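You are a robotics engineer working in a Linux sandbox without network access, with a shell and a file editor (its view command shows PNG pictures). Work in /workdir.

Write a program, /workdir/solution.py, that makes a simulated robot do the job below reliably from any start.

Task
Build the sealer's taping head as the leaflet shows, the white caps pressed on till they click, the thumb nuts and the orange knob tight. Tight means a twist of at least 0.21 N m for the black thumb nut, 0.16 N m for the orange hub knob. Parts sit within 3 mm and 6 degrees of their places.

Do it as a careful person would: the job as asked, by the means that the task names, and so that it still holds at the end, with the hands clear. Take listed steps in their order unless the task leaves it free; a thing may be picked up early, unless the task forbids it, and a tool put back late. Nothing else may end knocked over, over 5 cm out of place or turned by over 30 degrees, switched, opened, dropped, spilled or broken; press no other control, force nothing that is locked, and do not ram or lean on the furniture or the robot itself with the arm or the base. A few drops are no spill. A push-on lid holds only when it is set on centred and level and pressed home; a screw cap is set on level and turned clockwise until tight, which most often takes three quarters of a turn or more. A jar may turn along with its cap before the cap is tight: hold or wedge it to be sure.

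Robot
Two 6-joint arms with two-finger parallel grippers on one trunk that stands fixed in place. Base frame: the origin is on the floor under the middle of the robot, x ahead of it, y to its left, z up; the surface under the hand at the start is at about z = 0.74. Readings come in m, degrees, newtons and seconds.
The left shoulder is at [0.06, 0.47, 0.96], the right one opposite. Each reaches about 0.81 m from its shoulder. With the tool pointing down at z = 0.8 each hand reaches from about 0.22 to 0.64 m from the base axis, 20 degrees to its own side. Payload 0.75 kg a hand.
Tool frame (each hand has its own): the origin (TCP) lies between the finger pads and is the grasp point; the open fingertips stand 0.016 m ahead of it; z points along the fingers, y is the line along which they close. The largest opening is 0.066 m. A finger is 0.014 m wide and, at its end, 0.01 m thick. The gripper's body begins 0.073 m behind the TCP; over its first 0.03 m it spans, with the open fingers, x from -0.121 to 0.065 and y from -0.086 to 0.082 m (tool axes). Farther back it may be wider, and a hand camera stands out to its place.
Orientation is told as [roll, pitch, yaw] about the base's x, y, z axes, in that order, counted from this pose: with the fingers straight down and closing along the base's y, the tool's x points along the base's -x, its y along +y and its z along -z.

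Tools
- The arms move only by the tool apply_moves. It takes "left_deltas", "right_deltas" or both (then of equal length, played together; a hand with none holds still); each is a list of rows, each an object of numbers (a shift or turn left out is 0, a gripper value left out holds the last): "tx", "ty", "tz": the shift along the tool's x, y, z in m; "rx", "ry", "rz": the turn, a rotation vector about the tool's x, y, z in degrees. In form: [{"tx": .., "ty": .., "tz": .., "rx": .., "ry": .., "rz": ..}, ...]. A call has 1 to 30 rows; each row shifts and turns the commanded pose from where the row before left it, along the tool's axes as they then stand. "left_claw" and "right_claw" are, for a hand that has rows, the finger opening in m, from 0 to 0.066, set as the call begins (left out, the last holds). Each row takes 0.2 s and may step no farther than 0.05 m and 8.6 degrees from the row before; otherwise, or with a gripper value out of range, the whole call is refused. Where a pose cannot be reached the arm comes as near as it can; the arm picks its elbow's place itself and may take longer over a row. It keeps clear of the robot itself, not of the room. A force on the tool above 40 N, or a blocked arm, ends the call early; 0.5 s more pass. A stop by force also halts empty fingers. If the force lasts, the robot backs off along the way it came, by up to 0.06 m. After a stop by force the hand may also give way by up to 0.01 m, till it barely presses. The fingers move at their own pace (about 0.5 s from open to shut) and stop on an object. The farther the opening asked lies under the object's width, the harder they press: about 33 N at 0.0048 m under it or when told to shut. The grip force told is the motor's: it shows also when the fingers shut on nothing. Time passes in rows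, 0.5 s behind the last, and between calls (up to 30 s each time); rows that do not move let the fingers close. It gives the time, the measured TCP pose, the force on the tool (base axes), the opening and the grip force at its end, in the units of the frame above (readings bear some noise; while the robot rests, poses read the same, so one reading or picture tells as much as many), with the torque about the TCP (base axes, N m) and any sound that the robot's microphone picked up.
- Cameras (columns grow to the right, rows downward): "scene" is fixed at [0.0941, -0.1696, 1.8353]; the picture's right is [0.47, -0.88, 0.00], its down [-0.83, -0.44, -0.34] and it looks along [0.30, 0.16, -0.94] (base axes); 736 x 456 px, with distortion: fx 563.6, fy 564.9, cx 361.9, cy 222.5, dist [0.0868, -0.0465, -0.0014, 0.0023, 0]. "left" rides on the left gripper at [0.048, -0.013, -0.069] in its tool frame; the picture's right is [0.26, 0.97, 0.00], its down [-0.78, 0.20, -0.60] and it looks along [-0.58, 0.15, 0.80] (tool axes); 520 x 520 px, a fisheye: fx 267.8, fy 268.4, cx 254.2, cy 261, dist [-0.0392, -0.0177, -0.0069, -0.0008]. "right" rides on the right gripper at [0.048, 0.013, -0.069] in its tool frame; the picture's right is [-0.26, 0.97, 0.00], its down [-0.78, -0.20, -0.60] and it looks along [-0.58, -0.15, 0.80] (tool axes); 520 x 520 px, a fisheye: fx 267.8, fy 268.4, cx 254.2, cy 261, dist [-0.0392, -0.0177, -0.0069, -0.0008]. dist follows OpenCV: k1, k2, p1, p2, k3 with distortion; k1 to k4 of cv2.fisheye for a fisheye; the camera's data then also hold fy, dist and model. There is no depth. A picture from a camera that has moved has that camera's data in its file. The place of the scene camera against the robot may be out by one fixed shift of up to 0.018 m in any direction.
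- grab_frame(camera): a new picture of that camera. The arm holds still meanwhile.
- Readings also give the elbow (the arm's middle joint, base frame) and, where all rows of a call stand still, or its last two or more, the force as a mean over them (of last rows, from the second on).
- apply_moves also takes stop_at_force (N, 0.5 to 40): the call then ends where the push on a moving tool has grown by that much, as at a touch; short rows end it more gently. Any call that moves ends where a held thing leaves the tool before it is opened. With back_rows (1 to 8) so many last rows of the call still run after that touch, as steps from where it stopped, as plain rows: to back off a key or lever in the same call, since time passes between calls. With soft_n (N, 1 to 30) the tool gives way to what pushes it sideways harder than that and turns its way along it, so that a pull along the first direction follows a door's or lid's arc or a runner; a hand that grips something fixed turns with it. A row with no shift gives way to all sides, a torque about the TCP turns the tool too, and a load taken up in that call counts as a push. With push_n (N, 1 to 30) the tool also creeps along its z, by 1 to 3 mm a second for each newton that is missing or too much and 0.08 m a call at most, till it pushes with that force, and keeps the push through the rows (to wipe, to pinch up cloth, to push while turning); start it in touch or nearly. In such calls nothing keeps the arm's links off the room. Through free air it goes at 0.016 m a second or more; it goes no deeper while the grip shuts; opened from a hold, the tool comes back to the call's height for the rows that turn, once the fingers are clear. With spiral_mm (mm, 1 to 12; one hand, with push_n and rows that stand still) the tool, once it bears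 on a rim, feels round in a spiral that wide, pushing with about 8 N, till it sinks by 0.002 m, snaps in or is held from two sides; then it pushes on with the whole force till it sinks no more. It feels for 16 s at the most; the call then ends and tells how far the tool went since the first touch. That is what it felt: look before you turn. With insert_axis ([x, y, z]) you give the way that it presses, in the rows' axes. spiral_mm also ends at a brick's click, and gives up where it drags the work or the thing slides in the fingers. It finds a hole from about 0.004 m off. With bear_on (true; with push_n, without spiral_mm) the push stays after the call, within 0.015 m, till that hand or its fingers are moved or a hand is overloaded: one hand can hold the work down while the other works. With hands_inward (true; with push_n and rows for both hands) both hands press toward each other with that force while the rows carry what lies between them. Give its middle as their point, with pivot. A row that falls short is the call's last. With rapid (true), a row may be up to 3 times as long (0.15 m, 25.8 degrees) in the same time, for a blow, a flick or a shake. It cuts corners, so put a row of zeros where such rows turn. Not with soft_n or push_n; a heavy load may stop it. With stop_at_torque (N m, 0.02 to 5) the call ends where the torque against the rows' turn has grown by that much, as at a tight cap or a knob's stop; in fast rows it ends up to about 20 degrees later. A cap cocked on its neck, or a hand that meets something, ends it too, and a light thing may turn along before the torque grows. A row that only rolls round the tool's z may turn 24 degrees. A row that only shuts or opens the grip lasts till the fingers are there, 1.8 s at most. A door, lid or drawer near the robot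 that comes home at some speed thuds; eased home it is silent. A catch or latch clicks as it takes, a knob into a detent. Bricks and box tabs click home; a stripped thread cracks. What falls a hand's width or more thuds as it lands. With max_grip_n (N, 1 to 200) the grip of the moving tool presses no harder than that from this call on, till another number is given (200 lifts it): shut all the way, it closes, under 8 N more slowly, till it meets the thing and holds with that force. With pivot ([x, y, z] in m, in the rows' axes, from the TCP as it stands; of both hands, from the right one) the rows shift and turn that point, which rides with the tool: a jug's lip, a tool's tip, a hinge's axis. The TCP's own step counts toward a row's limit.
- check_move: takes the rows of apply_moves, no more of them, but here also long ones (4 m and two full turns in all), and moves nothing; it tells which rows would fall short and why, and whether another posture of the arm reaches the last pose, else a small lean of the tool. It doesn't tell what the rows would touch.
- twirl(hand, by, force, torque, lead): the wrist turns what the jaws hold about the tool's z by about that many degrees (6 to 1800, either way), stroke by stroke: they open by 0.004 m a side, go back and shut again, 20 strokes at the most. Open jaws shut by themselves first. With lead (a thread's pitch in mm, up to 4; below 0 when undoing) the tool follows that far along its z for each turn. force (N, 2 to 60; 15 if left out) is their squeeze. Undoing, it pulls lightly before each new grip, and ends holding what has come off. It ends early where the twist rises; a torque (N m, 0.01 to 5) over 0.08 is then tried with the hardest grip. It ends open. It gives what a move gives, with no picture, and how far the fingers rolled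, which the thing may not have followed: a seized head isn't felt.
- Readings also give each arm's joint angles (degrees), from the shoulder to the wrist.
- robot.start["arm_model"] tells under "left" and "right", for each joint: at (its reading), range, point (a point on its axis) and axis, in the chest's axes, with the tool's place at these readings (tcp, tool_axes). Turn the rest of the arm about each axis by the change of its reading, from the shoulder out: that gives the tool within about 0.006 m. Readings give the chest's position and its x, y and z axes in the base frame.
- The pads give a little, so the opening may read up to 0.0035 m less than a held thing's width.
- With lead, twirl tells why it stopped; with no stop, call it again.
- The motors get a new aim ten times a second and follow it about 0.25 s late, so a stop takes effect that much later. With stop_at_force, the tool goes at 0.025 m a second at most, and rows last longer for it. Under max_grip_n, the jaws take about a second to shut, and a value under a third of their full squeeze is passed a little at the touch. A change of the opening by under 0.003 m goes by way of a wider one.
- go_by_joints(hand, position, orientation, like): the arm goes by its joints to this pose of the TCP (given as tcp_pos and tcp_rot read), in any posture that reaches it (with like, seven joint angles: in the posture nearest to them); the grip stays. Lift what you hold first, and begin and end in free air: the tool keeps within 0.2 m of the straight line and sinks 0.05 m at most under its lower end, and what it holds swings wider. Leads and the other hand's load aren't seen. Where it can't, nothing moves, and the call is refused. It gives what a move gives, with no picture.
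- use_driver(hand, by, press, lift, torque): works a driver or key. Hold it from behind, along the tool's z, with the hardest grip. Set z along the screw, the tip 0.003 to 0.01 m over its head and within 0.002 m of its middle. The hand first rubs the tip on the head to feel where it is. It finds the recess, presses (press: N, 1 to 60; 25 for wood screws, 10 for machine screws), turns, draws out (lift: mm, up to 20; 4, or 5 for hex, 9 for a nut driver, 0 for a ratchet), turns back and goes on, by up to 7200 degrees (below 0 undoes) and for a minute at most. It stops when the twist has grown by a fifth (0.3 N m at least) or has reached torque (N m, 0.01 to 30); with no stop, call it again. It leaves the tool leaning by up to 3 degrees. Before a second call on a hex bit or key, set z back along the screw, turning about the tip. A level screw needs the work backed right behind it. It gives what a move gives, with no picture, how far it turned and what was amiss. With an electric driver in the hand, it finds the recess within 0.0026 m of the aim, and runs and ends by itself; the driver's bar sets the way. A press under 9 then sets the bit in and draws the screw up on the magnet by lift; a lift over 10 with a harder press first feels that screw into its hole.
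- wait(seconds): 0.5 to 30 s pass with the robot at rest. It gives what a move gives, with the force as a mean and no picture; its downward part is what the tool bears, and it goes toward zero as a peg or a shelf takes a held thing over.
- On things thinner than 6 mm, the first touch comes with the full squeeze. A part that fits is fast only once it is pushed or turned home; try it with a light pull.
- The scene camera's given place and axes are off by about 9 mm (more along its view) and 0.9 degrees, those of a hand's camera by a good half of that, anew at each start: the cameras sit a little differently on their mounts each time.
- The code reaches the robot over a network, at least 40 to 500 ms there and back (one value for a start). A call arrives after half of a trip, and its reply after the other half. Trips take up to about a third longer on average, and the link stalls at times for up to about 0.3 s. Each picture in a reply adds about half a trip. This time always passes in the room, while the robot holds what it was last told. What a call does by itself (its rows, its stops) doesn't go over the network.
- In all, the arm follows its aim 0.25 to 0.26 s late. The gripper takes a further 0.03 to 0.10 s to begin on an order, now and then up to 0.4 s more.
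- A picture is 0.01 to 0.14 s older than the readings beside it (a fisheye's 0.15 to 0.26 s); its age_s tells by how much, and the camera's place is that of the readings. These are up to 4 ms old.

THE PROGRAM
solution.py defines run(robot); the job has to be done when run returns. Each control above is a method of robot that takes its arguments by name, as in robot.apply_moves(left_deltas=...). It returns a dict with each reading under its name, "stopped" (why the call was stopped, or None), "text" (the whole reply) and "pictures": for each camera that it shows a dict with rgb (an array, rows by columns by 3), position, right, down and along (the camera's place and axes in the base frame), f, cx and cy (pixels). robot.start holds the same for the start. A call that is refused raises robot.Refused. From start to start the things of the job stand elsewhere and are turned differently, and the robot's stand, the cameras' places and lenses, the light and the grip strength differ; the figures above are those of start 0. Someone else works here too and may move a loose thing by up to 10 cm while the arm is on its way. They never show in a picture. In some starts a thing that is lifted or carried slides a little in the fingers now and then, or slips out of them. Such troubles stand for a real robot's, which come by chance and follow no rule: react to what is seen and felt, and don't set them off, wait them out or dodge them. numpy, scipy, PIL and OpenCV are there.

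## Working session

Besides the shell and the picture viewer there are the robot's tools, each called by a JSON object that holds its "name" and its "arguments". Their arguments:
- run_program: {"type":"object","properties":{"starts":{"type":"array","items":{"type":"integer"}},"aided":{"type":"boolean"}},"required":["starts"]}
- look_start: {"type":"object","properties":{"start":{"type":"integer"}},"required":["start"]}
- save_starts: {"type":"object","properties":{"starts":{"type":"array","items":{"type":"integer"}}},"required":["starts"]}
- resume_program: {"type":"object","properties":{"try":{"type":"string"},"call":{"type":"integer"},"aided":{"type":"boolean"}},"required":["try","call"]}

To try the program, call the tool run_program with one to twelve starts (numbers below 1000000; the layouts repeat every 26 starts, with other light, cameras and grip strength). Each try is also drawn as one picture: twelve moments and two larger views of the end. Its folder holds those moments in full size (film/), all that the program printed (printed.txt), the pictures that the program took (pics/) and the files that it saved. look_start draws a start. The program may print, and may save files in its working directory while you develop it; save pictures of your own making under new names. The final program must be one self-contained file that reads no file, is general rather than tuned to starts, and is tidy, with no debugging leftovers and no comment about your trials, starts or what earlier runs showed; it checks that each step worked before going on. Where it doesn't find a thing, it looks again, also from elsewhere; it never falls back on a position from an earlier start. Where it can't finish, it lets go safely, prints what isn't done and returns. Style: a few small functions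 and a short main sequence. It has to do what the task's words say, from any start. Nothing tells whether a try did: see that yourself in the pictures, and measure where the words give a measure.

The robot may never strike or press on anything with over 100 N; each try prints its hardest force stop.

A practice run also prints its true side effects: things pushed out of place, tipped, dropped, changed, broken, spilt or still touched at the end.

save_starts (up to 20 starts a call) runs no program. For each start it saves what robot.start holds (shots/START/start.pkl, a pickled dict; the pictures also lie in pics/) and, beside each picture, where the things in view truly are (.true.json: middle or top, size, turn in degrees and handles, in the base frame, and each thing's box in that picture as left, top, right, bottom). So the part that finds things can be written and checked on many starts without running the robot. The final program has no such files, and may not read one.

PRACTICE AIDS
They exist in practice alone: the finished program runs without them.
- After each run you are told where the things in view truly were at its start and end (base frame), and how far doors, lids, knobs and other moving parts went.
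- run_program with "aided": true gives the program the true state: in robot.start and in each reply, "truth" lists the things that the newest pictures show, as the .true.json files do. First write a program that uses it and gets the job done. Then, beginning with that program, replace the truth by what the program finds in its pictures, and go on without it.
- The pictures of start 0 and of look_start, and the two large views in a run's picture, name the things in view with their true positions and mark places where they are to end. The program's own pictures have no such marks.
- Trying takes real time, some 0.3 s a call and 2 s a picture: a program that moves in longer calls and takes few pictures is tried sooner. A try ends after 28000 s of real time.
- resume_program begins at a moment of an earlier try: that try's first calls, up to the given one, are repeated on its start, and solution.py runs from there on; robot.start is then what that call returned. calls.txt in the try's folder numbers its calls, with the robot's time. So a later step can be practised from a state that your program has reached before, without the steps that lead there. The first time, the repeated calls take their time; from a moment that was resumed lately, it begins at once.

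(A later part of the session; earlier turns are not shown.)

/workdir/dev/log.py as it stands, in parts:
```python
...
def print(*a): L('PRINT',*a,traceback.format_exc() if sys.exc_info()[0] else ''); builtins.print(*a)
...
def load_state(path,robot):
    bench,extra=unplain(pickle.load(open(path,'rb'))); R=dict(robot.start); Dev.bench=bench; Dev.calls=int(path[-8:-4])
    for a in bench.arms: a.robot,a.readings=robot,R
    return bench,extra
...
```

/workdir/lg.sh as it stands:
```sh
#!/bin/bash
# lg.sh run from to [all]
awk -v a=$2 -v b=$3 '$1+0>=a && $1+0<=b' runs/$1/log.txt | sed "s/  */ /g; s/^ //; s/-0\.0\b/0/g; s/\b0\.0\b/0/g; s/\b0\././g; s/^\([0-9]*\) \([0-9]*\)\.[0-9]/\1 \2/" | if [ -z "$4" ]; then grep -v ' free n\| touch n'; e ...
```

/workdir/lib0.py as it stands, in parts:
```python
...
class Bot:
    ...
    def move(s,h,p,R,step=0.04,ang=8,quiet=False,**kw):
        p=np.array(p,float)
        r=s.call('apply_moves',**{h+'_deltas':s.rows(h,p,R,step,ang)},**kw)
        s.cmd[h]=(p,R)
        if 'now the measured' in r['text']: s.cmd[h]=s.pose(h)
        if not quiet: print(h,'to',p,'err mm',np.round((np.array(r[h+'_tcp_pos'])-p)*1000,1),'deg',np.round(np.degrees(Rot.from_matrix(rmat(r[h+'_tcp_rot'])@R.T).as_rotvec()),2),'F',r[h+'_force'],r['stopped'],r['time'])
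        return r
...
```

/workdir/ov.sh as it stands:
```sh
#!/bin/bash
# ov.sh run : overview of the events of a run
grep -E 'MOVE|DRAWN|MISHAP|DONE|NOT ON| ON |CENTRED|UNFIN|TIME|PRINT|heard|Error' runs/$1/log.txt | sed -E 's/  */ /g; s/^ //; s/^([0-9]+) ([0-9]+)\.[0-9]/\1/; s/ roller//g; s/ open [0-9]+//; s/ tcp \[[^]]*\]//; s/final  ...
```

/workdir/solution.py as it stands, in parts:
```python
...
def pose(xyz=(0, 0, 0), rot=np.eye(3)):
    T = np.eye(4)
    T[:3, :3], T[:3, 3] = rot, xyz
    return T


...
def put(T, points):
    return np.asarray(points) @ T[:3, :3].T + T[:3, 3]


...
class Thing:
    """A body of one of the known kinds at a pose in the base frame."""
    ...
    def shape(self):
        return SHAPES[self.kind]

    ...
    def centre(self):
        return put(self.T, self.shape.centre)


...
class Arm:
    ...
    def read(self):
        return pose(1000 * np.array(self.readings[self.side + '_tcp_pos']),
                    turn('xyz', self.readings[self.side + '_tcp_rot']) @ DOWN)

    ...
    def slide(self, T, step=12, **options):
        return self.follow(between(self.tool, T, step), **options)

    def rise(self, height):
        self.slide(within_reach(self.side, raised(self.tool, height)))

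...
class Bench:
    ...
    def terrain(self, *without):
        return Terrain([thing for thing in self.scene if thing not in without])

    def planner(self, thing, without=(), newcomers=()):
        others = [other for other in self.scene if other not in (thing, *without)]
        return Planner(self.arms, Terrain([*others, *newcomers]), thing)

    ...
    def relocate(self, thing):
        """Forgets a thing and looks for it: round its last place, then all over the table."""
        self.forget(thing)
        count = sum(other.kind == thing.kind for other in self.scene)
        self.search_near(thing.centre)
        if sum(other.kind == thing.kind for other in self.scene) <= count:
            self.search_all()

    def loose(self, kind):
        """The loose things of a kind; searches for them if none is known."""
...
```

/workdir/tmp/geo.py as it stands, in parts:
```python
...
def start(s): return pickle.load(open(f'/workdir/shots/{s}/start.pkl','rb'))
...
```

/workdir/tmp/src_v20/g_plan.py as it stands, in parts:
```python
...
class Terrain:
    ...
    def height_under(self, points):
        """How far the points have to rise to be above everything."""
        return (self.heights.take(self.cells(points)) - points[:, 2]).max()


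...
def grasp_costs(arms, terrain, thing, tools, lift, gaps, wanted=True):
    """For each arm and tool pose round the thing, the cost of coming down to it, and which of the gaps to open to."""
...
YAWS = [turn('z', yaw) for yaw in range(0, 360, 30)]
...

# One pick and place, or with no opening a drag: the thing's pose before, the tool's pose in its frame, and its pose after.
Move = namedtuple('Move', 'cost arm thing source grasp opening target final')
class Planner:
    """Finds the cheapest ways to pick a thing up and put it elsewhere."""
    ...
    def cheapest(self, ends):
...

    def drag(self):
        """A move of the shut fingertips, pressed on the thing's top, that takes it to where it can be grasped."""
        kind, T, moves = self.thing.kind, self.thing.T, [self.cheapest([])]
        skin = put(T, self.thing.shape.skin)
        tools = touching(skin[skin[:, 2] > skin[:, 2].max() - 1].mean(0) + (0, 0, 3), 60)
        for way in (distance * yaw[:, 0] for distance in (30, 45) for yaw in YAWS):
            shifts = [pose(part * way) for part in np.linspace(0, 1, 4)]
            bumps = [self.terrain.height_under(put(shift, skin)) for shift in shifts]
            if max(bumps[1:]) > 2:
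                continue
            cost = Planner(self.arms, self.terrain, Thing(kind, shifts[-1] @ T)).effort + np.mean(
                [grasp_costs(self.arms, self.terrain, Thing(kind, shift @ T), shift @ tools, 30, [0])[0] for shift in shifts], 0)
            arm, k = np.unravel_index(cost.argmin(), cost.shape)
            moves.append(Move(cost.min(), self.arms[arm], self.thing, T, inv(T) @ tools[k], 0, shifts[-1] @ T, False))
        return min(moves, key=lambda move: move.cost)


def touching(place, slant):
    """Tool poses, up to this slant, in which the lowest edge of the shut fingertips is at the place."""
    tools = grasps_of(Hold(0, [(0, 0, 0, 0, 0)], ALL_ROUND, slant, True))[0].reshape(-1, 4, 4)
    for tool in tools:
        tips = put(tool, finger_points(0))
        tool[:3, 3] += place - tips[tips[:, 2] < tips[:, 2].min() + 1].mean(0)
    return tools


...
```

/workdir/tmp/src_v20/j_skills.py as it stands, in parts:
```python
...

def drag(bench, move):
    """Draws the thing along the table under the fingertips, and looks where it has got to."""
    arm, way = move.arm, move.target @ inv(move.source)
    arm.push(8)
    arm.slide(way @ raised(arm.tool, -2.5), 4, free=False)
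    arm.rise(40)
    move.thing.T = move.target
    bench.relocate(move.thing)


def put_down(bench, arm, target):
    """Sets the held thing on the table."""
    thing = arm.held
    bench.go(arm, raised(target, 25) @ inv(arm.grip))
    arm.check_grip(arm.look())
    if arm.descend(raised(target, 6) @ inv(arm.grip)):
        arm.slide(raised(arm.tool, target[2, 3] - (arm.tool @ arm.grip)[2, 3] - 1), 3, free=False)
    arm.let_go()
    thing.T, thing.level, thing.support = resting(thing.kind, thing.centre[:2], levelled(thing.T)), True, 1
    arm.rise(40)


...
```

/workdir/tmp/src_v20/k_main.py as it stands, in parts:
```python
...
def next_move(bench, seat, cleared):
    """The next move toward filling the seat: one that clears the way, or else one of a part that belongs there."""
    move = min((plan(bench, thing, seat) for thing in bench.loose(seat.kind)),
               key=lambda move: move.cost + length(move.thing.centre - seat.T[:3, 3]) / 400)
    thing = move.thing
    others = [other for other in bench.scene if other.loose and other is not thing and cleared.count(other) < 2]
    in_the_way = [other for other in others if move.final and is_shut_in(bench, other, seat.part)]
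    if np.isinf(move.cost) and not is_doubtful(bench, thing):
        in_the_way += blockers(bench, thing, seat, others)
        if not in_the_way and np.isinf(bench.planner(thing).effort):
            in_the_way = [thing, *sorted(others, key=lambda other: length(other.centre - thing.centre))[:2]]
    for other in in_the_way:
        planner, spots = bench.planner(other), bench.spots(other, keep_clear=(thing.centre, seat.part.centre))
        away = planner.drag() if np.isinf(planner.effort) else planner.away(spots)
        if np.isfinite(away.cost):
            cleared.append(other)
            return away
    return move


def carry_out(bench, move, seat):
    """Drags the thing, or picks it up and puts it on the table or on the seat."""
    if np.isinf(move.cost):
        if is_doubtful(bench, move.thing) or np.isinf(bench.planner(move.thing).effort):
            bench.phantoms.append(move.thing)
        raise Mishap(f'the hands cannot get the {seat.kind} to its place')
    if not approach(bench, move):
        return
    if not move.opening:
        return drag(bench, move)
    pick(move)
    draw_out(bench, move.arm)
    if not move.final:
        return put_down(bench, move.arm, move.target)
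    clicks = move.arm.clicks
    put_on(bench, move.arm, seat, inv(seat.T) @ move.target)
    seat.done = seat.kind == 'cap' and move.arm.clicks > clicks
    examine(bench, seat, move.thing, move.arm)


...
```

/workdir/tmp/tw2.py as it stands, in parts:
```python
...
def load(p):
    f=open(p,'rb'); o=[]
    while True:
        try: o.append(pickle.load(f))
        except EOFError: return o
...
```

```bash
cd /workdir && cat src/h_arm.py
```

```text
# ---------------------------------------------------------------- moving an arm

def friction(side, q):
    """By how much each joint comes to rest beyond its aim after moving up (first row) and after moving down."""
    places, _, tool = links_of(side, q)
    wrist, tip = (length((p - SHOULDER[side])[:2]) / 100 for p in (places[3], tool[:3, 3]))
    return np.array([(-.14, .21 * wrist - .7, -.1, -.2, -.12, -.2), (.14, .25 * wrist + .32 * tip - .23, .68, .2, .33, .2)])


def stretch(side, T):
    """From the shoulder to the wrist."""
    return put(T, (0, 0, -HAND)) - SHOULDER[side]


def within_reach(side, T, reach=595):
    """The pose, drawn level toward the shoulder if the arm would stretch beyond the reach for it."""
    wrist = stretch(side, T)
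    excess = length(wrist[:2]) - np.sqrt(reach ** 2 - wrist[2] ** 2)
    return pose((*-max(excess, 0) * unit(wrist[:2]), 0)) @ T


def between(a, b, step):
    """Poses on the straight way from a to b, at most step mm or step / 5 degrees apart."""
    shift, twist = (b - a)[:3, 3], spin_of(b[:3, :3] @ a[:3, :3].T)
    parts = np.linspace(0, 1, int(max(length(shift), 5 * length(twist)) / step) + 2)[1:, None]
    return poses(a[:3, 3] + parts * shift, spin(parts * twist) @ a[:3, :3])


class Arm:
    """An arm with its hand and camera. It is told true poses and makes up for its errors and its joints' friction."""
    LEAST_STEP = np.array((.03, .12, .05, .05, .05, .05))

    def __init__(self, robot, side, readings):
        self.robot, self.side, self.readings, self.clicks, self.popped = robot, side, readings, 0, False
        picture = robot.start['pictures'][side]
        self.usual_gain = white_balance(picture['rgb'], np.ones(3), .45, np.ones(3))
        view = View(picture, self.usual_gain, self.usual_gain)
        self.gain, self.told_mount = view.gain, inv(self.read) @ view.T
        self.model, self.fix = Model(side, true_mount(view, self.told_mount, self.gap)), np.eye(4)
        self.held, self.grip, self.source, self.bad_poses = None, None, None, []
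        self.aim, self.bias, self.landing, self.stop = self.q, np.zeros((2, 6)), None, None
        self.home = pose((300, 560 * np.sign(SHOULDER[side][1]), 1020), DOWN)

    @property
    def read(self):
        return pose(1000 * np.array(self.readings[self.side + '_tcp_pos']),
                    turn('xyz', self.readings[self.side + '_tcp_rot']) @ DOWN)

    @property
    def gap(self):
        return 1000 * self.readings[self.side + '_finger_gap']

    @property
    def upthrust(self):
        return self.readings[self.side + '_force'][2]

    @property
    def twist(self):
        return self.readings[self.side + '_torque'][2]

    @property
    def q(self):
        return joints_of(self.side, self.read)

    @property
    def tool(self):
        return self.fix @ self.model.tool(self.q)

    def joints(self, T):
        return self.model.joints(inv(self.fix) @ T)

    def grips(self, kind):
        return -6.5 < self.gap - HOLDS[kind].width < 4.5

    def call(self, name, **arguments):
        try:
            self.readings.update(getattr(self.robot, name)(**arguments))
        except self.robot.Refused as refusal:
            raise Mishap(f'the robot refused a move: {refusal}') from refusal
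        sounds = ' '.join(line for line in self.readings['text'].splitlines() if line.startswith('heard'))
        self.clicks += 'snap' in sounds
        self.popped |= 'pop' in sounds

    def look(self):
        self.call('grab_frame', camera=self.side)
        view = View(self.readings['pictures'][self.side], self.usual_gain, self.gain)
        self.gain, view.q = view.gain, joints_of(self.side, view.T @ inv(self.told_mount))
        view.T = self.fix @ self.model.tool(view.q) @ self.model.mount
        blank_hand(view, view.T @ inv(self.model.mount), self.gap)
        return view

    def check_grip(self, view):
        """Measures how the held thing sits between the fingers; tells whether it is seen there."""
        thing, tool = self.held, view.T @ inv(self.model.mount)
        thing.T, pads = tool @ self.grip, tool @ pose((PAD_X, 0, 8))
        slips = [pose((x, 0, z), turn('y', angle)) for x, z in ((0, 0), (3, 0), (-3, 0), (0, -4), (0, 4), (0, 9))
                 for angle in (0, 6, -6, 14, -14)]
        blank_hand(view, tool, self.gap, only_front=True)
        thing.support = search_fit([thing], [view], [], (1.5, .5, 1.5, 1, 3, 2), pads, slips[1:], doubt=.8)
        blank_hand(view, tool, self.gap)
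        if thing.support > .17:
            self.grip = inv(tool) @ thing.T
        return thing.support > .12

    def jump(self, aim, **options):
        """Has the motors aim at these joint angles, whatever they aimed at before."""
        self.aim, T = aim, tool_of(self.side, aim)
        angles = Rotation.from_matrix(T[:3, :3] @ DOWN).as_euler('xyz', degrees=True)
        self.call('go_by_joints', hand=self.side, position=list(T[:3, 3] / 1000), orientation=list(angles), **options)

    def relax(self):
        """Has the motors aim at where the arm is."""
        with suppress(Mishap):
            self.jump(self.q - friction(self.side, self.q).mean(0), like=self.readings[self.side + '_joint angles'])

    def send(self, aims, still, gap=None, **options):
        """Has the motors aim at one set of joint angles after the other; gives what stopped them, if anything."""
        rows, claw = [], {} if gap is None else {self.side + '_claw': float(np.clip(gap, 0, 66)) / 1000}
        for aim in aims:
            last, path = tool_of(self.side, self.aim), between(*tool_of(self.side, np.array((self.aim, aim))), 41)
            for T in path:
                step, last, self.aim = inv(last) @ T, T, aim
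                rows.append(dict(zip(('tx', 'ty', 'tz', 'rx', 'ry', 'rz'), (*step[:3, 3] / 1000, *spin_of(step[:3, :3])))))
        rows += [{}] * still
        for first in range(0, len(rows), 30):
            try:
                self.call('apply_moves', **{self.side + '_deltas': rows[first:first + 30]}, **claw, **options)
                stop = 'a place is out of reach' if 'out of reach' in self.readings['text'] else None
                stop = self.readings['stopped'] or stop
            except Mishap as refusal:
                stop = str(refusal)
            if stop or 'push_n' in options:
                self.relax()
            if self.held and gap is None and not self.grips(self.held.kind):
                raise Mishap(f'the {self.held.kind} slipped out of the fingers')
            if stop:
                return stop
        return None

    def follow(self, path, free=True, still=3, **options):
        """Goes through the poses. In free air it learns from where it ends; in touch it tells whether it got there."""
        last, aims, way = self.q, [self.aim], np.full(6, -1)
        postures = self.joints(np.array(path))
        if postures[:, 2].min() < min(26, last[2] - 1) or abs(postures[:, 5]).max() > 176:
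            raise Mishap('a place is out of reach')
        for q in postures:
            moves = abs(q - last) > self.LEAST_STEP
            lag, way = np.where(q > last, *friction(self.side, q) + self.bias), np.where(moves, q < last, way)
            if moves[1] and (last - lag - aims[-1])[1] * np.sign(q - last)[1] > 1:
                aims.append(np.where(np.arange(6) == 1, last - lag, aims[-1]))
            aims.append(np.where(moves, q - lag, aims[-1]))
            last = np.where(moves, q, last)
        stop = self.stop = self.send(aims[1:], still, **options)
        self.landing = way, self.q - last
        if free and not stop and still and abs(self.upthrust) > 16:
            stop = 'the hand is held up'
            self.relax()
        if free and stop:
            raise Mishap(stop)
        if free and still:
            self.learn()
        return not stop

    def learn(self):
        """Takes how the last move landed to heart, unless the hand bears on something."""
        way, miss = self.landing
        if -11 < self.upthrust < 7.5:
            self.bias += .6 * (way == np.arange(2)[:, None]) * np.clip(miss, -1, 1)
            self.aim, self.bias = self.aim + self.bias.mean(0), self.bias - self.bias.mean(0)

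    def slide(self, T, step=12, **options):
        return self.follow(between(self.tool, T, step), **options)

    def rise(self, height):
        self.slide(within_reach(self.side, raised(self.tool, height)))

    def heave(self):
        """Coaxes up a load that is nearly too much for the shoulder: the elbow rocks it while the shoulder draws it in."""
        start, height = self.q, self.tool[2, 3] + 45
        for _ in range(12):
            if burden(self.side, self.q, Thing(self.held.kind, self.tool @ self.grip)) < 12.6:
                break
            lean, bend = (self.q - start)[1:3] + (-1, (self.tool[2, 3] - height) / 5)
            self.send([start + (0, lean - 3.3, bend + swing, 0, -lean - bend - swing, 0)
                       for swing in (0, -3.5, 0, 3.5) * 6 + (0,)], 1)

    def descend(self, T):
        """Comes down to a pose in short, slow moves; tells whether the way was free."""
        for stage in between(self.tool, T, 14):
            if not self.slide(stage, 5, free=False, still=2) or (self.tool - stage)[2, 3] > (3 if self.upthrust > 7.5 else 7):
                return False
            self.learn()
        return True

    def settle(self, T, tolerance, points=((0, 0, 0),), tries=3):
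        """Corrects the pose till the points, which ride with the tool, are within the tolerance, but for a little height."""
        for _ in range(tries):
            goal = raised(T, np.clip((self.tool - T)[2, 3], -2, 2.5))
            miss, twist = put(self.tool, points) - put(goal, points), spin_of(self.tool[:3, :3] @ T[:3, :3].T)
            if length(miss).max() < tolerance and length(twist) < .5 + tolerance / 2:
                break
            self.slide(pose((0, 0, (goal - T)[2, 3] * (abs(miss[:, 2]).max() < tolerance))) @ T)

    def push(self, force):
        """Bears straight down, in steps and without wandering sideways, till the force is reached or something clicks."""
        start, T, clicks = self.tool, self.tool, self.clicks
        for _ in range(12):
            if self.clicks > clicks or self.upthrust > force or (start - self.tool)[2, 3] > 13:
                break
            T = pose((*.7 * (start - self.tool)[:2, 3], -np.clip((force - self.upthrust) / 2.5, 2, 4.5))) @ T
            if not self.follow([T], free=False, still=1):
                break

    def is_held_down(self):
        """Pulls up lightly; tells whether something holds the hand."""
        start = self.tool
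        for height in range(4, 21, 4):
            self.follow([raised(start, height)], free=False, still=2)
            if self.upthrust < -12 or (self.tool - start)[2, 3] > 7:
                break
        return self.upthrust < -12

    def feel_for_post(self, width):
        """Feels round in a spiral till what is held sinks."""
        self.send([], 2, push_n=8, spiral_mm=width, insert_axis=[-float(v) for v in self.read[2, :3]])

    def outline(self, gap):
        """The points of the hand and of what it holds, in tool axes."""
        held = [put(self.grip, self.held.shape.skin[::7])] if self.held else []
        return np.vstack([BODY, finger_points(gap), finger_points(self.gap), *held])

    def travel(self, T, terrain, gap=None):
        """Goes to a pose: straight up, over all that stands in the way, and straight down."""
        if self.held and self.held.kind in WEIGHTS:
            self.heave()
        start, end = self.tool, within_reach(self.side, T)
        ends = self.joints(np.array((start, end)))
        path = self.fix @ self.model.tool(np.linspace(*ends, 60))
        height = (path[:, 2, 3] + terrain.lift(path, self.outline(gap or self.gap))).max()
        path[:, 2, 3] = np.maximum(path[:, 2, 3], height)
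        corners = [start, *(within_reach(self.side, P, 580) for P in path), end]
        across, strides = [corners[1]], 0
        for a, b in zip(corners[1:-2], corners[2:-1]):
            strides += max(length((b - a)[:3, 3]) / 30, length(spin_of(b[:3, :3] @ a[:3, :3].T)) / 6)
            if strides > .8 or b is corners[-2]:
                across, strides = across + [b], 0
        up, down = ([within_reach(self.side, P, max(length(stretch(self.side, E)) + 2, 580))
                     for P in between(raised(E, top[2, 3] - E[2, 3]), E, 18)] for E, top in ((start, path[0]), (end, path[-1])))
        if gap is not None and len(up) > 1:
            self.follow([*up[-2::-1], across[0]], still=0)
            up = []
        self.follow([*up[-2::-1], across[0], *across, across[-1], *down], still=5, gap=gap)

    def set_gap(self, gap, **options):
        self.send([], 2, gap, **options)

    def grasp(self, kind, force=200):
        """Shuts the fingers and makes sure that they hold a thing of this kind."""
        opening = self.gap
        self.set_gap(0, max_grip_n=force)
        if not self.grips(kind):
            self.set_gap(opening)
            raise Mishap(f'the fingers missed the {kind}')

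    def let_go(self):
        self.held.T = self.tool @ self.grip
        self.set_gap(max(HOLDS[self.held.kind].width, self.gap) + 2 * SIDE_ROOM[0])
        self.held = None
```

```bash
cd /workdir; ls runs | grep -E "start(0|26|52|78)$"; for d in runs/*_start78 runs/*_start52 runs/*_start0; do echo $d; grep -i -n -E "drag|built|Not fin" $d/printed.txt | head -5; done; grep -l -i "drag" runs/*/printed.txt | head -20; python3 - <<'E'
import json,glob
for s in (0,26,910,936):
    for f in glob.glob(f'shots/{s}/pics/*scene.true.json'):
        j=json.load(open(f)); 
        t=j if isinstance(j,list) else j.get('things',j)
        print(s,[(x.get('name'),x.get('middle')) for x in t if 'cap' in x.get('name','') or 'leaf' in x.get('name','')])
E
ls tmp/*.py dev; sed -n 1,60p tmp/mock.py; grep -n "^HOLDS" -A14 src/g_plan.py
```

```text
004_start0
006_start0
007_start0
008_start0
010_start0
011_start0
012_start0
013_start0
017_start52
019_start78
runs/019_start78
1:The taping head is built.
runs/017_start52
1:Not finished: the cap could not be fitted: it took too many moves. Not fitted: cap, white roller, brass roller, white roller, tube, tube, tube, cover, nut, nut, nut, hub, roll, knob.
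runs/004_start0
runs/006_start0
runs/007_start0
runs/008_start0
runs/010_start0
runs/011_start0
runs/012_start0
runs/013_start0
0 [('axle cap', None), ('axle cap', None)]
26 [('axle cap', None), ('axle cap', None)]
910 [('axle cap', None), ('axle cap', None)]
936 [('axle cap', None), ('axle cap', None)]
tmp/ba.py
tmp/ba2.py
tmp/core0.py
tmp/dv.py
tmp/e31.py
tmp/e90.py
tmp/e91.py
tmp/e92.py
tmp/e93.py
tmp/ed1.py
tmp/ed10.py
tmp/ed11.py
tmp/ed12.py
tmp/ed13.py
tmp/ed2.py
tmp/ed20.py
tmp/ed3.py
tmp/ends.py
tmp/fing.py
tmp/fing2.py
tmp/fr.py
tmp/geo.py
tmp/kin.py
tmp/lf.py
tmp/lw.py
tmp/mock.py
tmp/models0.py
tmp/p1.py
tmp/p2.py
tmp/p3.py
tmp/p4.py
tmp/ps.py
tmp/ps2.py
tmp/sol.py
tmp/solution_017.py
tmp/solution_019.py
tmp/solution_024.py
tmp/solution_v20.py
tmp/sv.py
tmp/sz.py
tmp/t1.py
tmp/t10.py
tmp/t11.py
tmp/t12.py
tmp/t13.py
tmp/t14.py
tmp/t15.py
tmp/t16.py
tmp/t17.py
tmp/t18.py
tmp/t19.py
tmp/t2.py
tmp/t20.py
tmp/t21.py
tmp/t22.py
tmp/t3.py
tmp/t30.py
tmp/t31.py
tmp/t31b.py
tmp/t32.py
tmp/t33.py
tmp/t34.py
tmp/t4.py
tmp/t40.py
tmp/t41.py
tmp/t42.py
tmp/t43.py
tmp/t5.py
tmp/t50.py
tmp/t51.py
tmp/t52.py
tmp/t53.py
tmp/t54.py
tmp/t55.py
tmp/t56.py
tmp/t6.py
tmp/t60.py
tmp/t61.py
tmp/t62.py
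tmp/t63.py
tmp/t64.py
tmp/t65.py
tmp/t66.py
tmp/t67.py
tmp/t68.py
tmp/t69.py
tmp/t7.py
tmp/t70.py
tmp/t71.py
tmp/t72.py
tmp/t73.py
tmp/t74.py
tmp/t75.py
tmp/t76.py
tmp/t77.py
tmp/t78.py
tmp/t8.py
tmp/t80.py
tmp/t81.py
tmp/t82.py
tmp/t83.py
tmp/t84.py
tmp/t85.py
tmp/t86.py
tmp/t9.py
tmp/truecam.py
tmp/tw2.py
tmp/zoom.py
tmp/zv.py

dev:
exp1.py
exp2.py
exp3.py
log.py
play1.py
probe1.py
survey1.py
try1.py
try2.py
try3.py
try4.py
"""Control-flow smoke test of solution.py (dev build) with a kinematic mock robot and stubbed vision."""
import sys,os,pickle,glob,random; sys.path.insert(0,'/workdir'); os.makedirs('/tmp/mock',exist_ok=True); os.chdir('/tmp/mock'); os.system('rm -f /tmp/mock/*')
import solution as S, numpy as np
from solution import pose,turn,spin,DOWN,Rotation,inv
run=sys.argv[1]; fail=float(sys.argv[2]) if len(sys.argv)>2 else 0; random.seed(int(sys.argv[3]) if len(sys.argv)>3 else 0)
st=pickle.load(open('/workdir/shots/%s/start.pkl'%run.split('start')[1],'rb'))
class R:
    class Refused(Exception): pass
    def __init__(s): s.start=st; s.cmd={}; s.q={}; s.gap={'left':66,'right':66}; s.t=0; s.want=None; s.turns=0; s.r=dict(st)
    def out(s,h,**k):
        a=S.joints_of(h,s.cmd[h]); f=S.friction(h,a); s.q[h]=np.clip(s.q.get(h,a),a+f[0],a+f[1]); T=S.tool_of(h,s.q[h]); s.t+=1; s.T=T
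        s.r.update({h+'_tcp_pos':T[:3,3]/1000,h+'_tcp_rot':Rotation.from_matrix(T[:3,:3]@DOWN).as_euler('xyz',degrees=True),h+'_finger_gap':s.gap[h]/1000,h+'_force':[0,0,0],h+'_torque':[0,0,0],'time':s.t,'stopped':None,'text':''}); s.r.update(k); return dict(s.r)
    def go_by_joints(s,hand,position,orientation,like=None): s.cmd[hand]=pose(1000*np.array(position),turn('xyz',orientation)@DOWN); return s.out(hand)
    def grab_frame(s,camera):
        r=s.out(camera); T=s.T@arms[camera].told_mount; p=dict(st['pictures'][camera]); p.update(position=T[:3,3]/1000,right=T[:3,0],down=T[:3,1],along=T[:3,2]); r['pictures']={camera:p}; return r
    def apply_moves(s,**k):
        h='left' if 'left_deltas' in k else 'right'; rows=k[h+'_deltas']; assert 1<=len(rows)<=30; extra={}
        for r in rows:
            t=np.array([r.get(n,0) for n in('tx','ty','tz')]); w=np.array([r.get(n,0) for n in('rx','ry','rz')]); assert S.length(t)<=.05 and S.length(w)<=8.6
            s.cmd[h]=s.cmd[h]@pose(1000*t,spin(w))
        if h+'_claw' in k: s.gap[h]=k[h+'_claw']*1000 or (s.want or 0); s.want=None
        names=[f.name for f in S.traceback.extract_stack()]
        if 'is_held_down' in names: extra[h+'_force']=[0,0,-15]
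        if 'press_home' in names and 'push' in names: extra['text']='heard: snap'
        if 'turn_once' in names and s.gap[h]<36 and len(rows)>2:
            s.turns+=1
            if s.turns%8 in(3,4,5,6,7): extra[h+'_torque']=[0,0,.5]
        if 'tighten' in names and not getattr(s,'pp',0): s.pp=1; extra['text']='heard: pop'
        if random.random()<fail:
            if random.random()<.5: extra['stopped']='force'
            elif arms[h].held: s.gap[h]=0
        s.t+=.2*len(rows)
        return s.out(h,**extra)
robot=R(); bench,_=S.load_state(sorted(glob.glob('/workdir/runs/%s/state*.pkl'%run))[0],robot); arms={a.side:a for a in bench.arms}
S.Arm.popped=False; S.Arm.usual_gain=np.ones(3)
for a in bench.arms: a.jump(S.joints_of(a.side,a.home))
S.align=lambda look,frame,spread,reach:(np.eye(4),np.zeros(6),np.eye(6)); S.support=lambda *a:(.6,200)
S.wrap(S.Arm,'grasp',lambda arm,kind,*a:setattr(robot,'want',S.HOLDS[kind].width))
lost=[]; S.wrap(S.Bench,'relocate',lambda b,t:lost.append(t))
def ts(views,scene,*a):
    while lost:
        t=lost.pop(); scene.append(S.Thing(t.kind,S.resting(t.kind,bench.spots(t)(S.levelled(t.T))[0],S.levelled(t.T))))
S.take_stock=ts; S.Bench.survey=lambda s:None; S.Bench=lambda r:bench; S.Dev.limit=1e9
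src=open('/workdir/src/k_main.py').read(); exec(src[src.index('def run('):],S.__dict__); S.run(robot); print('calls',S.Dev.calls)
93:HOLDS = {
94-    'black arm': ARM_HOLD, 'blue arm': ARM_HOLD,
95-    'link': Hold(17.8, [(x, 0, z, ahead, abs(x) / 60 + cost) for x in range(-50, 51, 10) for z, ahead, cost in (
96-        (4.4, 5, .25), (4.4, 9, .45), (4.4, 12, .6), (6, 12, 1), (7, 14, 2))], (0, 180), 50, False),
97-    'cover': Hold(21.8, [(10, 0, 24, 0, 0), (10, 0, 24, 4, .3)], ALL_ROUND, 50, False),
98-    'roll': Hold(24, [(0, side * 46, z, 0, cost) for side in (1, -1) for z, cost in ((38, 0), (43, .3), (47, .8))],
99-                 ALL_ROUND, 50, True),
100-    'hub': Hold(21.8, [(0, 0, 56, 8, 0), (0, 0, 56, 11, .3)], ALL_ROUND, 60, True),
101-    'red roller': cylinder_hold(48, 50), 'black roller': cylinder_hold(48, 50), 'brass roller': cylinder_hold(27.6, 53),
102-    'white roller': cylinder_hold(23.8, 54), 'tube': cylinder_hold(15.8, 60),
103-    'knob': head_hold(35.2, 13), 'nut': head_hold(27.2, 11), 'cap': head_hold(17.8, 6.5)}
104-
105-
106-def grasps_of(hold):
107-    """Tool poses in the thing's frame, and their costs, by way of holding and by spin.
```

```bash
cd /workdir && ls runs/019_start78 runs/017_start52 | head -90 | tr '\n' ' '; echo; W=150 ./ov.sh 019_start78 2>&1 | grep -n -i -E "cap|roll |hub" | head -40; echo; W=150 ./ov.sh 017_start52 2>&1 | grep -n -i -E "cap|roll |hub" | head -30; grep -n "def load_state" -A22 dev/log.py; grep -n "def save_state" -A16 dev/log.py
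```

```text
runs/017_start52: calls.txt film.png log.txt moves.pkl printed.txt snaps.pkl solution.py state0063.pkl state0088.pkl state0149.pkl state0183.pkl state0244.pkl state0323.pkl state0369.pkl stock0063.pkl v0004.pkl v0006.pkl v0008.pkl v0010.pkl v0012.pkl v0014.pkl v0016.pkl v0018.pkl v0020.pkl v0022.pkl v0024.pkl v0026.pkl v0028.pkl v0030.pkl v0032.pkl v0035.pkl v0037.pkl v0039.pkl v0041.pkl v0043.pkl v0045.pkl v0047.pkl v0049.pkl v0051.pkl v0053.pkl v0055.pkl v0057.pkl v0059.pkl v0061.pkl v0063.pkl v0066.pkl v0068.pkl v0076.pkl v0078.pkl v0088.pkl v0090.pkl v0092.pkl v0101.pkl v0109.pkl v0111.pkl v0119.pkl v0121.pkl v0132.pkl v0134.pkl v0136.pkl v0138.pkl v0147.pkl v0149.pkl v0151.pkl v0153.pkl v0160.pkl v0162.pkl v0183.pkl v0187.pkl v0189.pkl v0197.pkl v0199.pkl v0219.pkl v0221.pkl v0244.pkl v0246.pkl v0248.pkl v0256.pkl v0258.pkl v0277.pkl v0279.pkl v0297.pkl v0299.pkl v0323.pkl v0325.pkl v0327.pkl v0332.pkl v0334.pkl v0354.pkl 
8:231 MOVE cap(656 -152 746 t0L s0.63) r c2 30>30  | 255 ON cap | 267 heard: snap | 269 DONE cap
9:269 MOVE hub(603 -56 772 t0L s0.39) r c1 30>30 via [544 -116 740] | 278 MISHAP something is in the way of the fingers at the hub < approach
10:288 MOVE hub(602 -56 773 t0L s0.42) r c1 -30>-30 via [544 -116 740]
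12:325 MOVE cap(603 26 746 t0L s0.49) l c3 40>40 via [603 71 739]
13:354 MOVE cap(606 25 746 t0L s0.52) l c3 -40>-40 via [606 70 739] | 357 MISHAP the cap is not where it was < approach
14:369 MOVE cap(606 25 746 t0L s0.34) l c3 40>40 via [606 70 739]
15:397 MOVE cap(607 30 746 t0L s0.38) l c3 40>40 via [607 74 740]
16:422 MOVE cap(591 84 746 t0L s0.58) l c2 25>25  | 446 ON cap | 455 heard: snap | 457 DONE cap | 503 CENTRED 0 -0.9
27:1058 MOVE hub(544 -115 773 t0L s0.29) r c2 40>40  | 1085 DONE hub

8:323 MOVE cap(655 -152 746 t0L s0.60) r c2 30>30  | 354 ON cap | 367 heard: snap | 369 DONE cap
9:369 MOVE hub(601 -57 772 t0L s0.39) r c1 30>30 via [620 -98 740]
12:418 MOVE hub(620 -99 773 t0L s0.37) r c1 30>30 via [620 -98 740]
26:646 MOVE tube(307 -34 770 t0L s0.54) l c0 -5>-5 via [306 188 740] | 665 PRINT Not finished: the cap could not be fitted: it took too many moves. Not fitted: cap, white, brass, white, tube, tube, tube, cover, nut, nut, 
110:def load_state(path,robot):
111-    bench,extra=unplain(pickle.load(open(path,'rb'))); R=dict(robot.start); Dev.bench=bench; Dev.calls=int(path[-8:-4])
112-    for a in bench.arms: a.robot,a.readings=robot,R
113-    return bench,extra
114-wrap(None,'draw_out',lambda b,arm:Dev.calls,lambda r,s,b,arm:L('DRAWN OUT') if Dev.calls>s else None)
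89:def save_state(bench,extra=None):
90-    keep=[(a.robot,a.readings) for a in bench.arms]
91-    for a in bench.arms: a.robot=a.readings=None
92-    import io; f=io.BytesIO(); f.write(pickle.dumps(plain((bench,extra)))); open('state%04d.pkl'%Dev.calls,'wb').write(f.getvalue())
93-    for a,k in zip(bench.arms,keep): a.robot,a.readings=k
94-def plain(o,memo=None):
95-    memo={} if memo is None else memo
96-    if id(o) in memo: return memo[id(o)]
97-    if type(o).__name__ in('Bench','Arm','Model','Thing','Seat'):
98-        d=memo[id(o)]={'__cls':type(o).__name__}; d.update({k:plain(v,memo) for k,v in o.__dict__.items()}); return d
99-    if isinstance(o,(list,tuple)): return type(o)(plain(x,memo) for x in o)
100-    if isinstance(o,dict): return {k:plain(v,memo) for k,v in o.items()}
101-    return o
102-def unplain(o,memo=None):
103-    memo={} if memo is None else memo
104-    if id(o) in memo: return memo[id(o)]
105-    if isinstance(o,dict) and '__cls' in o:
```

```bash
cd /workdir && W=170 ./lg.sh 019_start78 325 345 all | head -30; echo ...; W=170 ./lg.sh 019_start78 369 388 all | head -30; echo ...;  W=170 ./lg.sh 019_start78 397 414 all | head -30; ls runs/019_start78/state*; cat tmp/t86.py | head -30
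```

```text
325 754 l free n4 to [319.2 255.9 815.5] miss [1.3 1.4 .6][0 -.2 .2] F[-1.6 -.2 -7.5] T[-.12 -.21 -.01]
325 754 MOVE cap(603 26 746 t0L s0.49) left cost 3.1 open 0 tilt 40>40 tcp [-1.7 3.2 33.4] via [603.3 71.0 739.8]
326 757 l free n3 to [320.5 257.4 867.9] miss [-.3 .8 -1.7][.1 -.1 .3] F[.4 .9 -7.6] T[-.16 -.14 .00]
327 763 call left_claw=0 gap 0 grip 25.4 F[-10.6 7.3 1.8] T[-.11 -.16 .16] 
328 764 call left_claw=0 gap 0 grip 25.5 F[-9.4 6.5 1.9] T[-.09 -.16 .06] 
328 764 l free n25 to [601.6 29.2 840.2] miss [-1.0 2.3 -3.0][.4 0 -.1] F[-9.4 6.5 1.9] T[-.09 -.16 .06]
329 764 fit cap v329 moved [-.1 .1 .5][0 0 0] sup .51/80 at [603.2 26.1 746.4] 
330 767 l free n3 to [601.5 29.3 800.7] miss [-.3 .3 -1.5][.1 .1 .1] F[-11.4 7.5 4.2] T[.16 .14 -.12]
331 767 fit cap v331 moved [-.4 .3 .6][-.1 -.1 0] sup .48/72 at [602.8 26.5 746.9] 
332 769 l free n2 to [601.0 29.7 783.2] miss [-.6 .9 -2.2][.2 .3 -.2] F[-11.6 6.6 4.3] T[.15 .17 -.17]
333 770 l touch n2 to [601.0 29.7 774.2] miss [2.9 -1.8 3.7][-.1 -.6 .3] F[-6.5 4.3 4.7] T[.04 -.15 .09]
334 772 l free n1 to [601.0 29.7 776.7] miss [1.2 -2.2 4.4][-.1 -.3 -.3] F[2.8 -1.8 -5.9] T[-.13 -.12 .08]
335 774 l free n1 to [601.0 29.7 774.2] miss [-1.2 -2.1 1.5][-.2 0 -.5] F[-2.3 1.6 3.5] T[.07 .08 -.13]
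335 774 DRAG
336 775 l touch n1 to [599.8 27.6 773.7] miss [.7 .4 1.7][0 0 .3] F[-9.4 6.3 4.1] T[-.03 .08 -.01]
337 776 l touch n1 to [599.3 27.4 771.7] miss [.3 0 1.8][.1 0 .2] F[-11.4 7.5 4.2] T[.06 .17 -.11]
338 777 l touch n1 to [599.5 27.6 769.7] miss [-.4 -.2 1.3][.1 0 .1] F[-14.0 8.5 6.2] T[.08 .09 -.08]
339 778 l touch n1 to [600.0 27.8 767.7] miss [-.4 -1.0 3.2][0 0 .1] F[-16.3 8.7 6.8] T[.09 .06 -.05]
340 779 l touch n1 to [600.1 28.4 765.7] miss [.9 -2.0 5.1][-.2 -.2 0] F[-13.4 7.4 7.1] T[.05 .01 -.03]
341 780 l touch n1 to [599.3 29.3 763.7] miss [3.2 -3.4 6.4][-.8 -.7 .3] F[11.7 -8.3 9.8] T[.12 .19 -.18]
341 780 pushed to [602.5 25.9 770.1] F[11.7 -8.3 9.8] T[.12 .19 -.18]
342 784 l touch n12 to [602.5 70.9 767.6] miss [1.4 -.9 3.8][-.2 -.5 0] F[9.1 -5.2 -6.6] T[-.02 .05 -.03]
343 786 l free n4 to [603.9 70.0 811.4] miss [2.6 .4 5.1][.1 -.4 .4] F[14.7 -7.9 -6.8] T[-.10 -.15 .12]
343 786 SEARCH_NEAR
344 787 l free n3 to [606.5 70.4 863.4] miss [.6 .3 1.5][-.1 -.3 .3] F[-.4 .9 -6.2] T[-.09 -.11 .11]
345 792 l free n12 to [571.1 94.7 920.0] miss [-1.4 -.8 -.6][-.3 -.2 -.1] F[-17.8 13.0 -3.6] T[-.16 -.21 -.02]
...
369 854 stock 2s 24 cap(606 25 746 t0L s0.34)
369 854 MOVE cap(606 25 746 t0L s0.34) left cost 3.2 open 0 tilt 40>40 tcp [-1.7 3.2 33.4] via [606.2 70.4 739.6]
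370 864 call left_claw=0 gap 0 grip 26.4 F[-13.1 8.6 2.7] T[.15 .19 -.17] 
370 864 l free n21 to [604.5 28.6 840.0] miss [-1.3 3.9 -4.2][.8 .5 -.1] F[-13.1 8.6 2.7] T[.15 .19 -.17]
371 864 fit cap v371 moved [-.4 .2 .5][0 0 0] sup .49/80 at [605.8 25.6 746.2] 
372 867 l free n2 to [604.0 28.8 800.5] miss [.4 -.2 .3][.2 .1 .3] F[-7.5 5.7 5.2] T[.17 .18 -.12]
373 867 fit cap v373 moved [-.1 .3 .3][-.1 -.1 0] sup .50/71 at [605.6 25.9 746.5] 
374 869 l free n2 to [603.9 29.2 782.8] miss [-.9 .3 -3.3][.4 .4 -.1] F[-16.0 9.2 6.2] T[.11 .11 -.10]
375 870 l touch n2 to [603.9 29.2 773.8] miss [2.7 -1.8 2.9][-.5 -.7 .1] F[3.7 -1.7 2.6] T[.11 .20 -.12]
376 872 l free n1 to [603.9 29.2 776.3] miss [-.9 2.0 -1.9][.3 .1 .4] F[18.8 -12.6 -8.9] T[-.08 -.03 .02]
377 873 l free n1 to [603.9 29.2 774.4] miss [-.5 -.4 3.5][-.2 -.3 -.2] F[-17.0 10.4 4.2] T[-.01 -.17 .05]
377 873 DRAG
378 874 l touch n1 to [603.4 28.7 775.9] miss [2.9 -1.7 3.4][-.6 -.8 .3] F[-6.9 3.9 4.3] T[.13 .18 -.15]
379 876 l touch n1 to [601.3 29.9 773.9] miss [1.7 -.2 1.0][-.3 -.4 .2] F[20.3 -12.2 -7.1] T[.04 .20 -.16]
380 877 l touch n1 to [601.6 29.2 769.4] miss [-1.2 -2.1 2.4][-.1 .1 -.3] F[-18.8 12.4 4.7] T[-.11 -.10 .07]
381 878 l touch n1 to [603.7 30.3 767.4] miss [.1 -2.8 3.5][-.2 -.3 0] F[-15.5 11.2 5.2] T[.02 .21 -.07]
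382 879 l touch n1 to [603.4 31.1 765.4] miss [2.0 -3.7 4.9][-.8 -.7 .1] F[10.1 -5.6 5.1] T[.12 .16 -.16]
383 880 l touch n1 to [602.0 32.0 763.4] miss [3.4 -3.6 7.7][-.5 -1.1 0] F[17.9 -12.0 -4.9] T[-.02 .25 -.09]
384 882 l touch n1 to [600.6 32.2 758.9] miss [5.2 -3.7 11.5][-.9 -1.2 .3] F[-5.2 3.0 8.3] T[-.03 -.24 .14]
384 882 pushed to [605.8 28.5 770.4] F[-5.2 3.0 8.3] T[-.03 -.24 .14]
385 886 l touch n12 to [605.8 73.5 767.9] miss [.9 -.9 .2][-.2 -.1 -.1] F[16.4 -9.6 -7.3] T[.06 .16 -.20]
386 888 l free n4 to [606.8 72.6 808.2] miss [-2.3 -.1 -3.2][-.1 .5 -.3] F[8.9 -4.6 -7.1] T[-.10 -.14 .16]
386 888 SEARCH_NEAR
387 889 l free n4 to [604.5 72.5 862.7] miss [0 .3 1.4][.1 .2 .2] F[6.7 -3.3 -4.9] T[.03 -.01 .01]
388 894 l free n12 to [573.9 94.1 920.0] miss [-1.3 .9 3.2][.1 -.2 .1] F[-18.9 12.8 -3.1] T[-.15 -.09 .01]
...
397 913 stock 3s 24 cap(607 30 746 t0L s0.38)
397 913 MOVE cap(607 30 746 t0L s0.38) left cost 3.1 open 0 tilt 40>40 tcp [-1.7 3.2 33.4] via [607.1 74.6 740.0]
398 924 call left_claw=0 gap 0 grip 26.1 F[-2.2 2.0 2.6] T[.10 .21 -.12] 
398 924 l free n21 to [605.4 32.7 840.4] miss [1.5 -2.2 4.3][-.3 -.5 -.3] F[-2.2 2.0 2.6] T[.10 .21 -.12]
399 924 fit cap v399 moved [-.1 -.2 -.2][0 0 0] sup .55/80 at [607.0 29.4 745.8] 
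400 926 l free n3 to [605.3 32.6 800.1] miss [2.1 -.5 1.2][-.1 -.5 -.2] F[3.2 -2.1 2.6] T[.03 .23 -.11]
401 926 fit cap v401 moved [0 .1 .2][-.1 -.1 0] sup .55/70 at [607.0 29.5 746.0] 
402 928 l free n2 to [605.2 32.7 782.4] miss [.4 -.1 -1.2][.1 0 .2] F[-11.2 6.9 4.0] T[-.08 -.10 .04]
403 930 l touch n2 to [605.2 32.7 773.4] miss [-.4 -.5 .2][0 .1 -.1] F[-2.4 2.2 3.8] T[.14 .09 -.11]
403 930 DRAG
404 931 l touch n1 to [604.8 32.2 771.5] miss [4.8 -3.6 7.7][-.8 -.9 -.1] F[-1.7 1.4 2.3] T[.04 .18 -.12]
405 932 l touch n1 to [601.4 34.8 769.2] miss [-.1 -.4 2.1][-.5 -.3 .1] F[10.8 -7.1 -5.3] T[-.10 -.13 .10]
406 933 l touch n1 to [603.8 33.3 764.7] miss [2.2 -.7 7.0][-.3 -.7 -.1] F[-18.6 11.1 4.5] T[-.11 -.16 .12]
407 934 l touch n1 to [602.9 33.1 762.7] miss [1.1 .4 1.8][-.7 -.2 .6] F[3.4 -1.5 3.4] T[.00 .04 .02]
408 935 l touch n1 to [603.5 32.2 760.7] miss [3.2 -1.2 5.8][-.7 -.5 .1] F[-18.4 10.3 4.1] T[-.15 -.15 .13]
409 936 l touch n1 to [602.2 33.0 758.7] miss [1.4 .4 .1][0 -.4 -.1] F[3.8 -1.1 2.7] T[.04 .18 -.12]
409 936 pushed to [603.6 33.4 758.8] F[3.8 -1.1 2.7] T[.04 .18 -.12]
410 940 l touch n12 to [603.6 78.4 756.3] miss [.2 -2.1 1.7][-.2 -.2 0] F[16.5 -9.0 -5.4] T[.06 .13 -.11]
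411 942 l free n4 to [603.8 76.2 798.0] miss [-.6 1.2 -5.4][0 .5 .2] F[16.2 -8.8 -7.0] T[-.12 -.14 .13]
411 942 SEARCH_NEAR
412 944 l free n4 to [603.2 77.4 859.2] miss [2.1 .1 1.7][-.1 -.5 .2] F[-1.7 -.3 -5.3] T[-.11 -.15 .07]
413 948 l free n11 to [574.7 98.0 920.0] miss [2.9 -.2 6.0][-.3 -.9 .3] F[-18.6 13.0 -3.7] T[-.21 -.13 -.05]
runs/019_start78/state0063.pkl
runs/019_start78/state0093.pkl
runs/019_start78/state0142.pkl
runs/019_start78/state0166.pkl
runs/019_start78/state0198.pkl
runs/019_start78/state0231.pkl
runs/019_start78/state0269.pkl
runs/019_start78/state0503.pkl
runs/019_start78/state0533.pkl
runs/019_start78/state0568.pkl
runs/019_start78/state0595.pkl
runs/019_start78/state0625.pkl
runs/019_start78/state0660.pkl
runs/019_start78/state0694.pkl
runs/019_start78/state0729.pkl
runs/019_start78/state0830.pkl
runs/019_start78/state0942.pkl
runs/019_start78/state1058.pkl
runs/019_start78/state1085.pkl
runs/019_start78/state1110.pkl
from sv import *
import sv,glob
np.set_printoptions(precision=3,suppress=True,linewidth=200)
for run in('025_start129','025_start128','024_start41','024_start32'):
    usual,last,D={},{},[]
    for f in sorted(glob.glob(f'../runs/{run}/v*.pkl')):
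        d=pickle.load(open(f,'rb')); rgb=cv2.imdecode(d['pic']['rgb'],1); s=d['side']
        if s not in usual: last[s]=usual[s]=white_balance(rgb,np.ones(3),.45,np.ones(3))
        last[s]=g=white_balance(rgb,usual[s],.16,last[s]); e=np.log(g/d['gain']); D.append((abs(e[1]),abs(e[0]-e[1]),abs(e[2]-e[1])))
    print(run,len(D),np.percentile(D,(50,95,100),0).T.ravel())
run='025_start115'; st=pickle.load(open('../shots/115/start.pkl','rb'))
for s in('left','right'): sv.USUAL[s]=white_balance(st['pictures'][s]['rgb'],np.ones(3),.45,np.ones(3))
print(sv.USUAL)
d=pickle.load(open(f'../runs/{run}/stock0063.pkl','rb')); views=[vload(run,n,T) for n,T in d['views']]; scene=[mk(e) for e in d['before']]
take_stock(views,scene); print(len(scene),' '.join('%s(%.0f %.0f %.0f s%.2f)'%(t.kind,*t.centre,t.support) for t in scene))
sheet([overlay(v,[],scene,.75,False) for v in views[15::4]],4)
```

```bash
cd /workdir && python3 - <<'E'
import re
p='src/g_plan.py'; s=open(p).read()
a=s.index('    def drag(self):'); b=s.index('def touching(')
s=s[:a]+'''    def sweep(self):
        """A move of the shut fingertips, set down behind the thing, that shoves it to where it can be grasped."""
        kind, T, moves = self.thing.kind, self.thing.T, [self.cheapest([])]
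        skin = put(T, self.thing.shape.skin)
        tips, rooms = touching((*self.thing.centre[:2], skin[:, 2].min() + 4), 60), np.array((2, 7, 12))
        for distance, way in product((30, 45), (yaw[:, 0] for yaw in YAWS)):
            if max(self.terrain.height_under(skin + far * way) for far in np.linspace(0, distance, 4)[1:]) > 2:
                continue
            rear = ((self.thing.centre - skin) @ way).max()
            tools = np.array([pose(-(rear + room) * way) @ tips for room in rooms])
            shifts = [pose(far * way) for far in np.linspace(-5, distance + 3, 4)]
            askew = np.sin(2 * np.arccos(np.clip(tips[:, :3, 1] @ way, -1, 1))) ** 2
            cost = Planner(self.arms, self.terrain, Thing(kind, pose(distance * way) @ T)).effort + askew + np.mean(
                [grasp_costs(self.arms, self.terrain, Thing(kind, shift @ T), shift @ tools, 30, [0])[0] for shift in shifts], 0)
            arm, *k = np.unravel_index((cost := cost + rooms[:, None] / 20).argmin(), cost.shape)
            moves.append(Move(cost.min(), self.arms[arm], self.thing, T, inv(T) @ shifts[0] @ tools[tuple(k)], 0,
                              pose((distance + 8) * way) @ T, False))
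        return min(moves, key=lambda move: move.cost)


'''+s[b:]
s=s.replace('with no opening a drag:','with no opening a sweep:')
open(p,'w').write(s)
p='src/j_skills.py'; s=open(p).read()
a=s.index('def drag(bench, move):'); b=s.index('def put_down(')
s=s[:a]+'''def sweep(bench, move):
    """Shoves the thing along the table with the fingertips, and looks where it has got to."""
    arm, way = move.arm, move.target @ inv(move.source)
    arm.slide(way @ move.thing.T @ move.grasp, 4, free=False)
    arm.rise(40)
    move.thing.T = move.target
    bench.relocate(move.thing)


'''+s[b:]
open(p,'w').write(s)
p='src/k_main.py'; s=open(p).read()
s=s.replace('planner.drag()','planner.sweep()').replace('return drag(bench','return sweep(bench').replace('"""Drags the thing,','"""Sweeps the thing along,')
open(p,'w').write(s)
E
grep -n -i drag src/*.py dev/log.py; sed -i "s/'drag'/'sweep'/" dev/log.py; python3 build.py log; cat > tmp/t95.py <<'E'
import sys,pickle,time,os; sys.path.insert(0,'/workdir'); os.makedirs('/tmp/mock',exist_ok=True); os.chdir('/tmp/mock')
import solution as S, numpy as np
np.set_printoptions(precision=2,suppress=True)
class R: start=pickle.load(open('/workdir/shots/0/start.pkl','rb'))
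bench,_=S.load_state('/workdir/runs/019_start78/state0269.pkl',R)
cap=[t for t in bench.loose('cap')][0]; hub=bench.loose('hub')[0]
for hubat in (None,(544,-116)):
    if hubat: hub.T[:2,3]=hubat
    for at in ((604,26),(617,17)):
        cap.T[:2,3]=at; t=time.time(); pl=bench.planner(cap); m=pl.sweep()
        print(hubat,at,'effort',pl.effort,'cost',round(m.cost,2),'%.1fs'%(time.time()-t))
        if m.arm: T=m.source@m.grasp; print('   ',m.arm.side,'tcp',T[:3,3],'z',T[:3,2],'y',T[:3,1],'way',(m.target-m.source)[:2,3])
E
python3 tmp/t95.py
```

```text
dev/log.py:65:for n in('drag','put_down','aim_at','lower','recover','set_aside','examine','tighten','press_home','centre_swings','reach_for','stand_back'): note(n)
None (604, 26) effort inf cost inf 0.7s
None (617, 17) effort inf cost inf 0.6s
(544, -116) (604, 26) effort inf cost inf 0.8s
(544, -116) (617, 17) effort inf cost inf 0.8s
```

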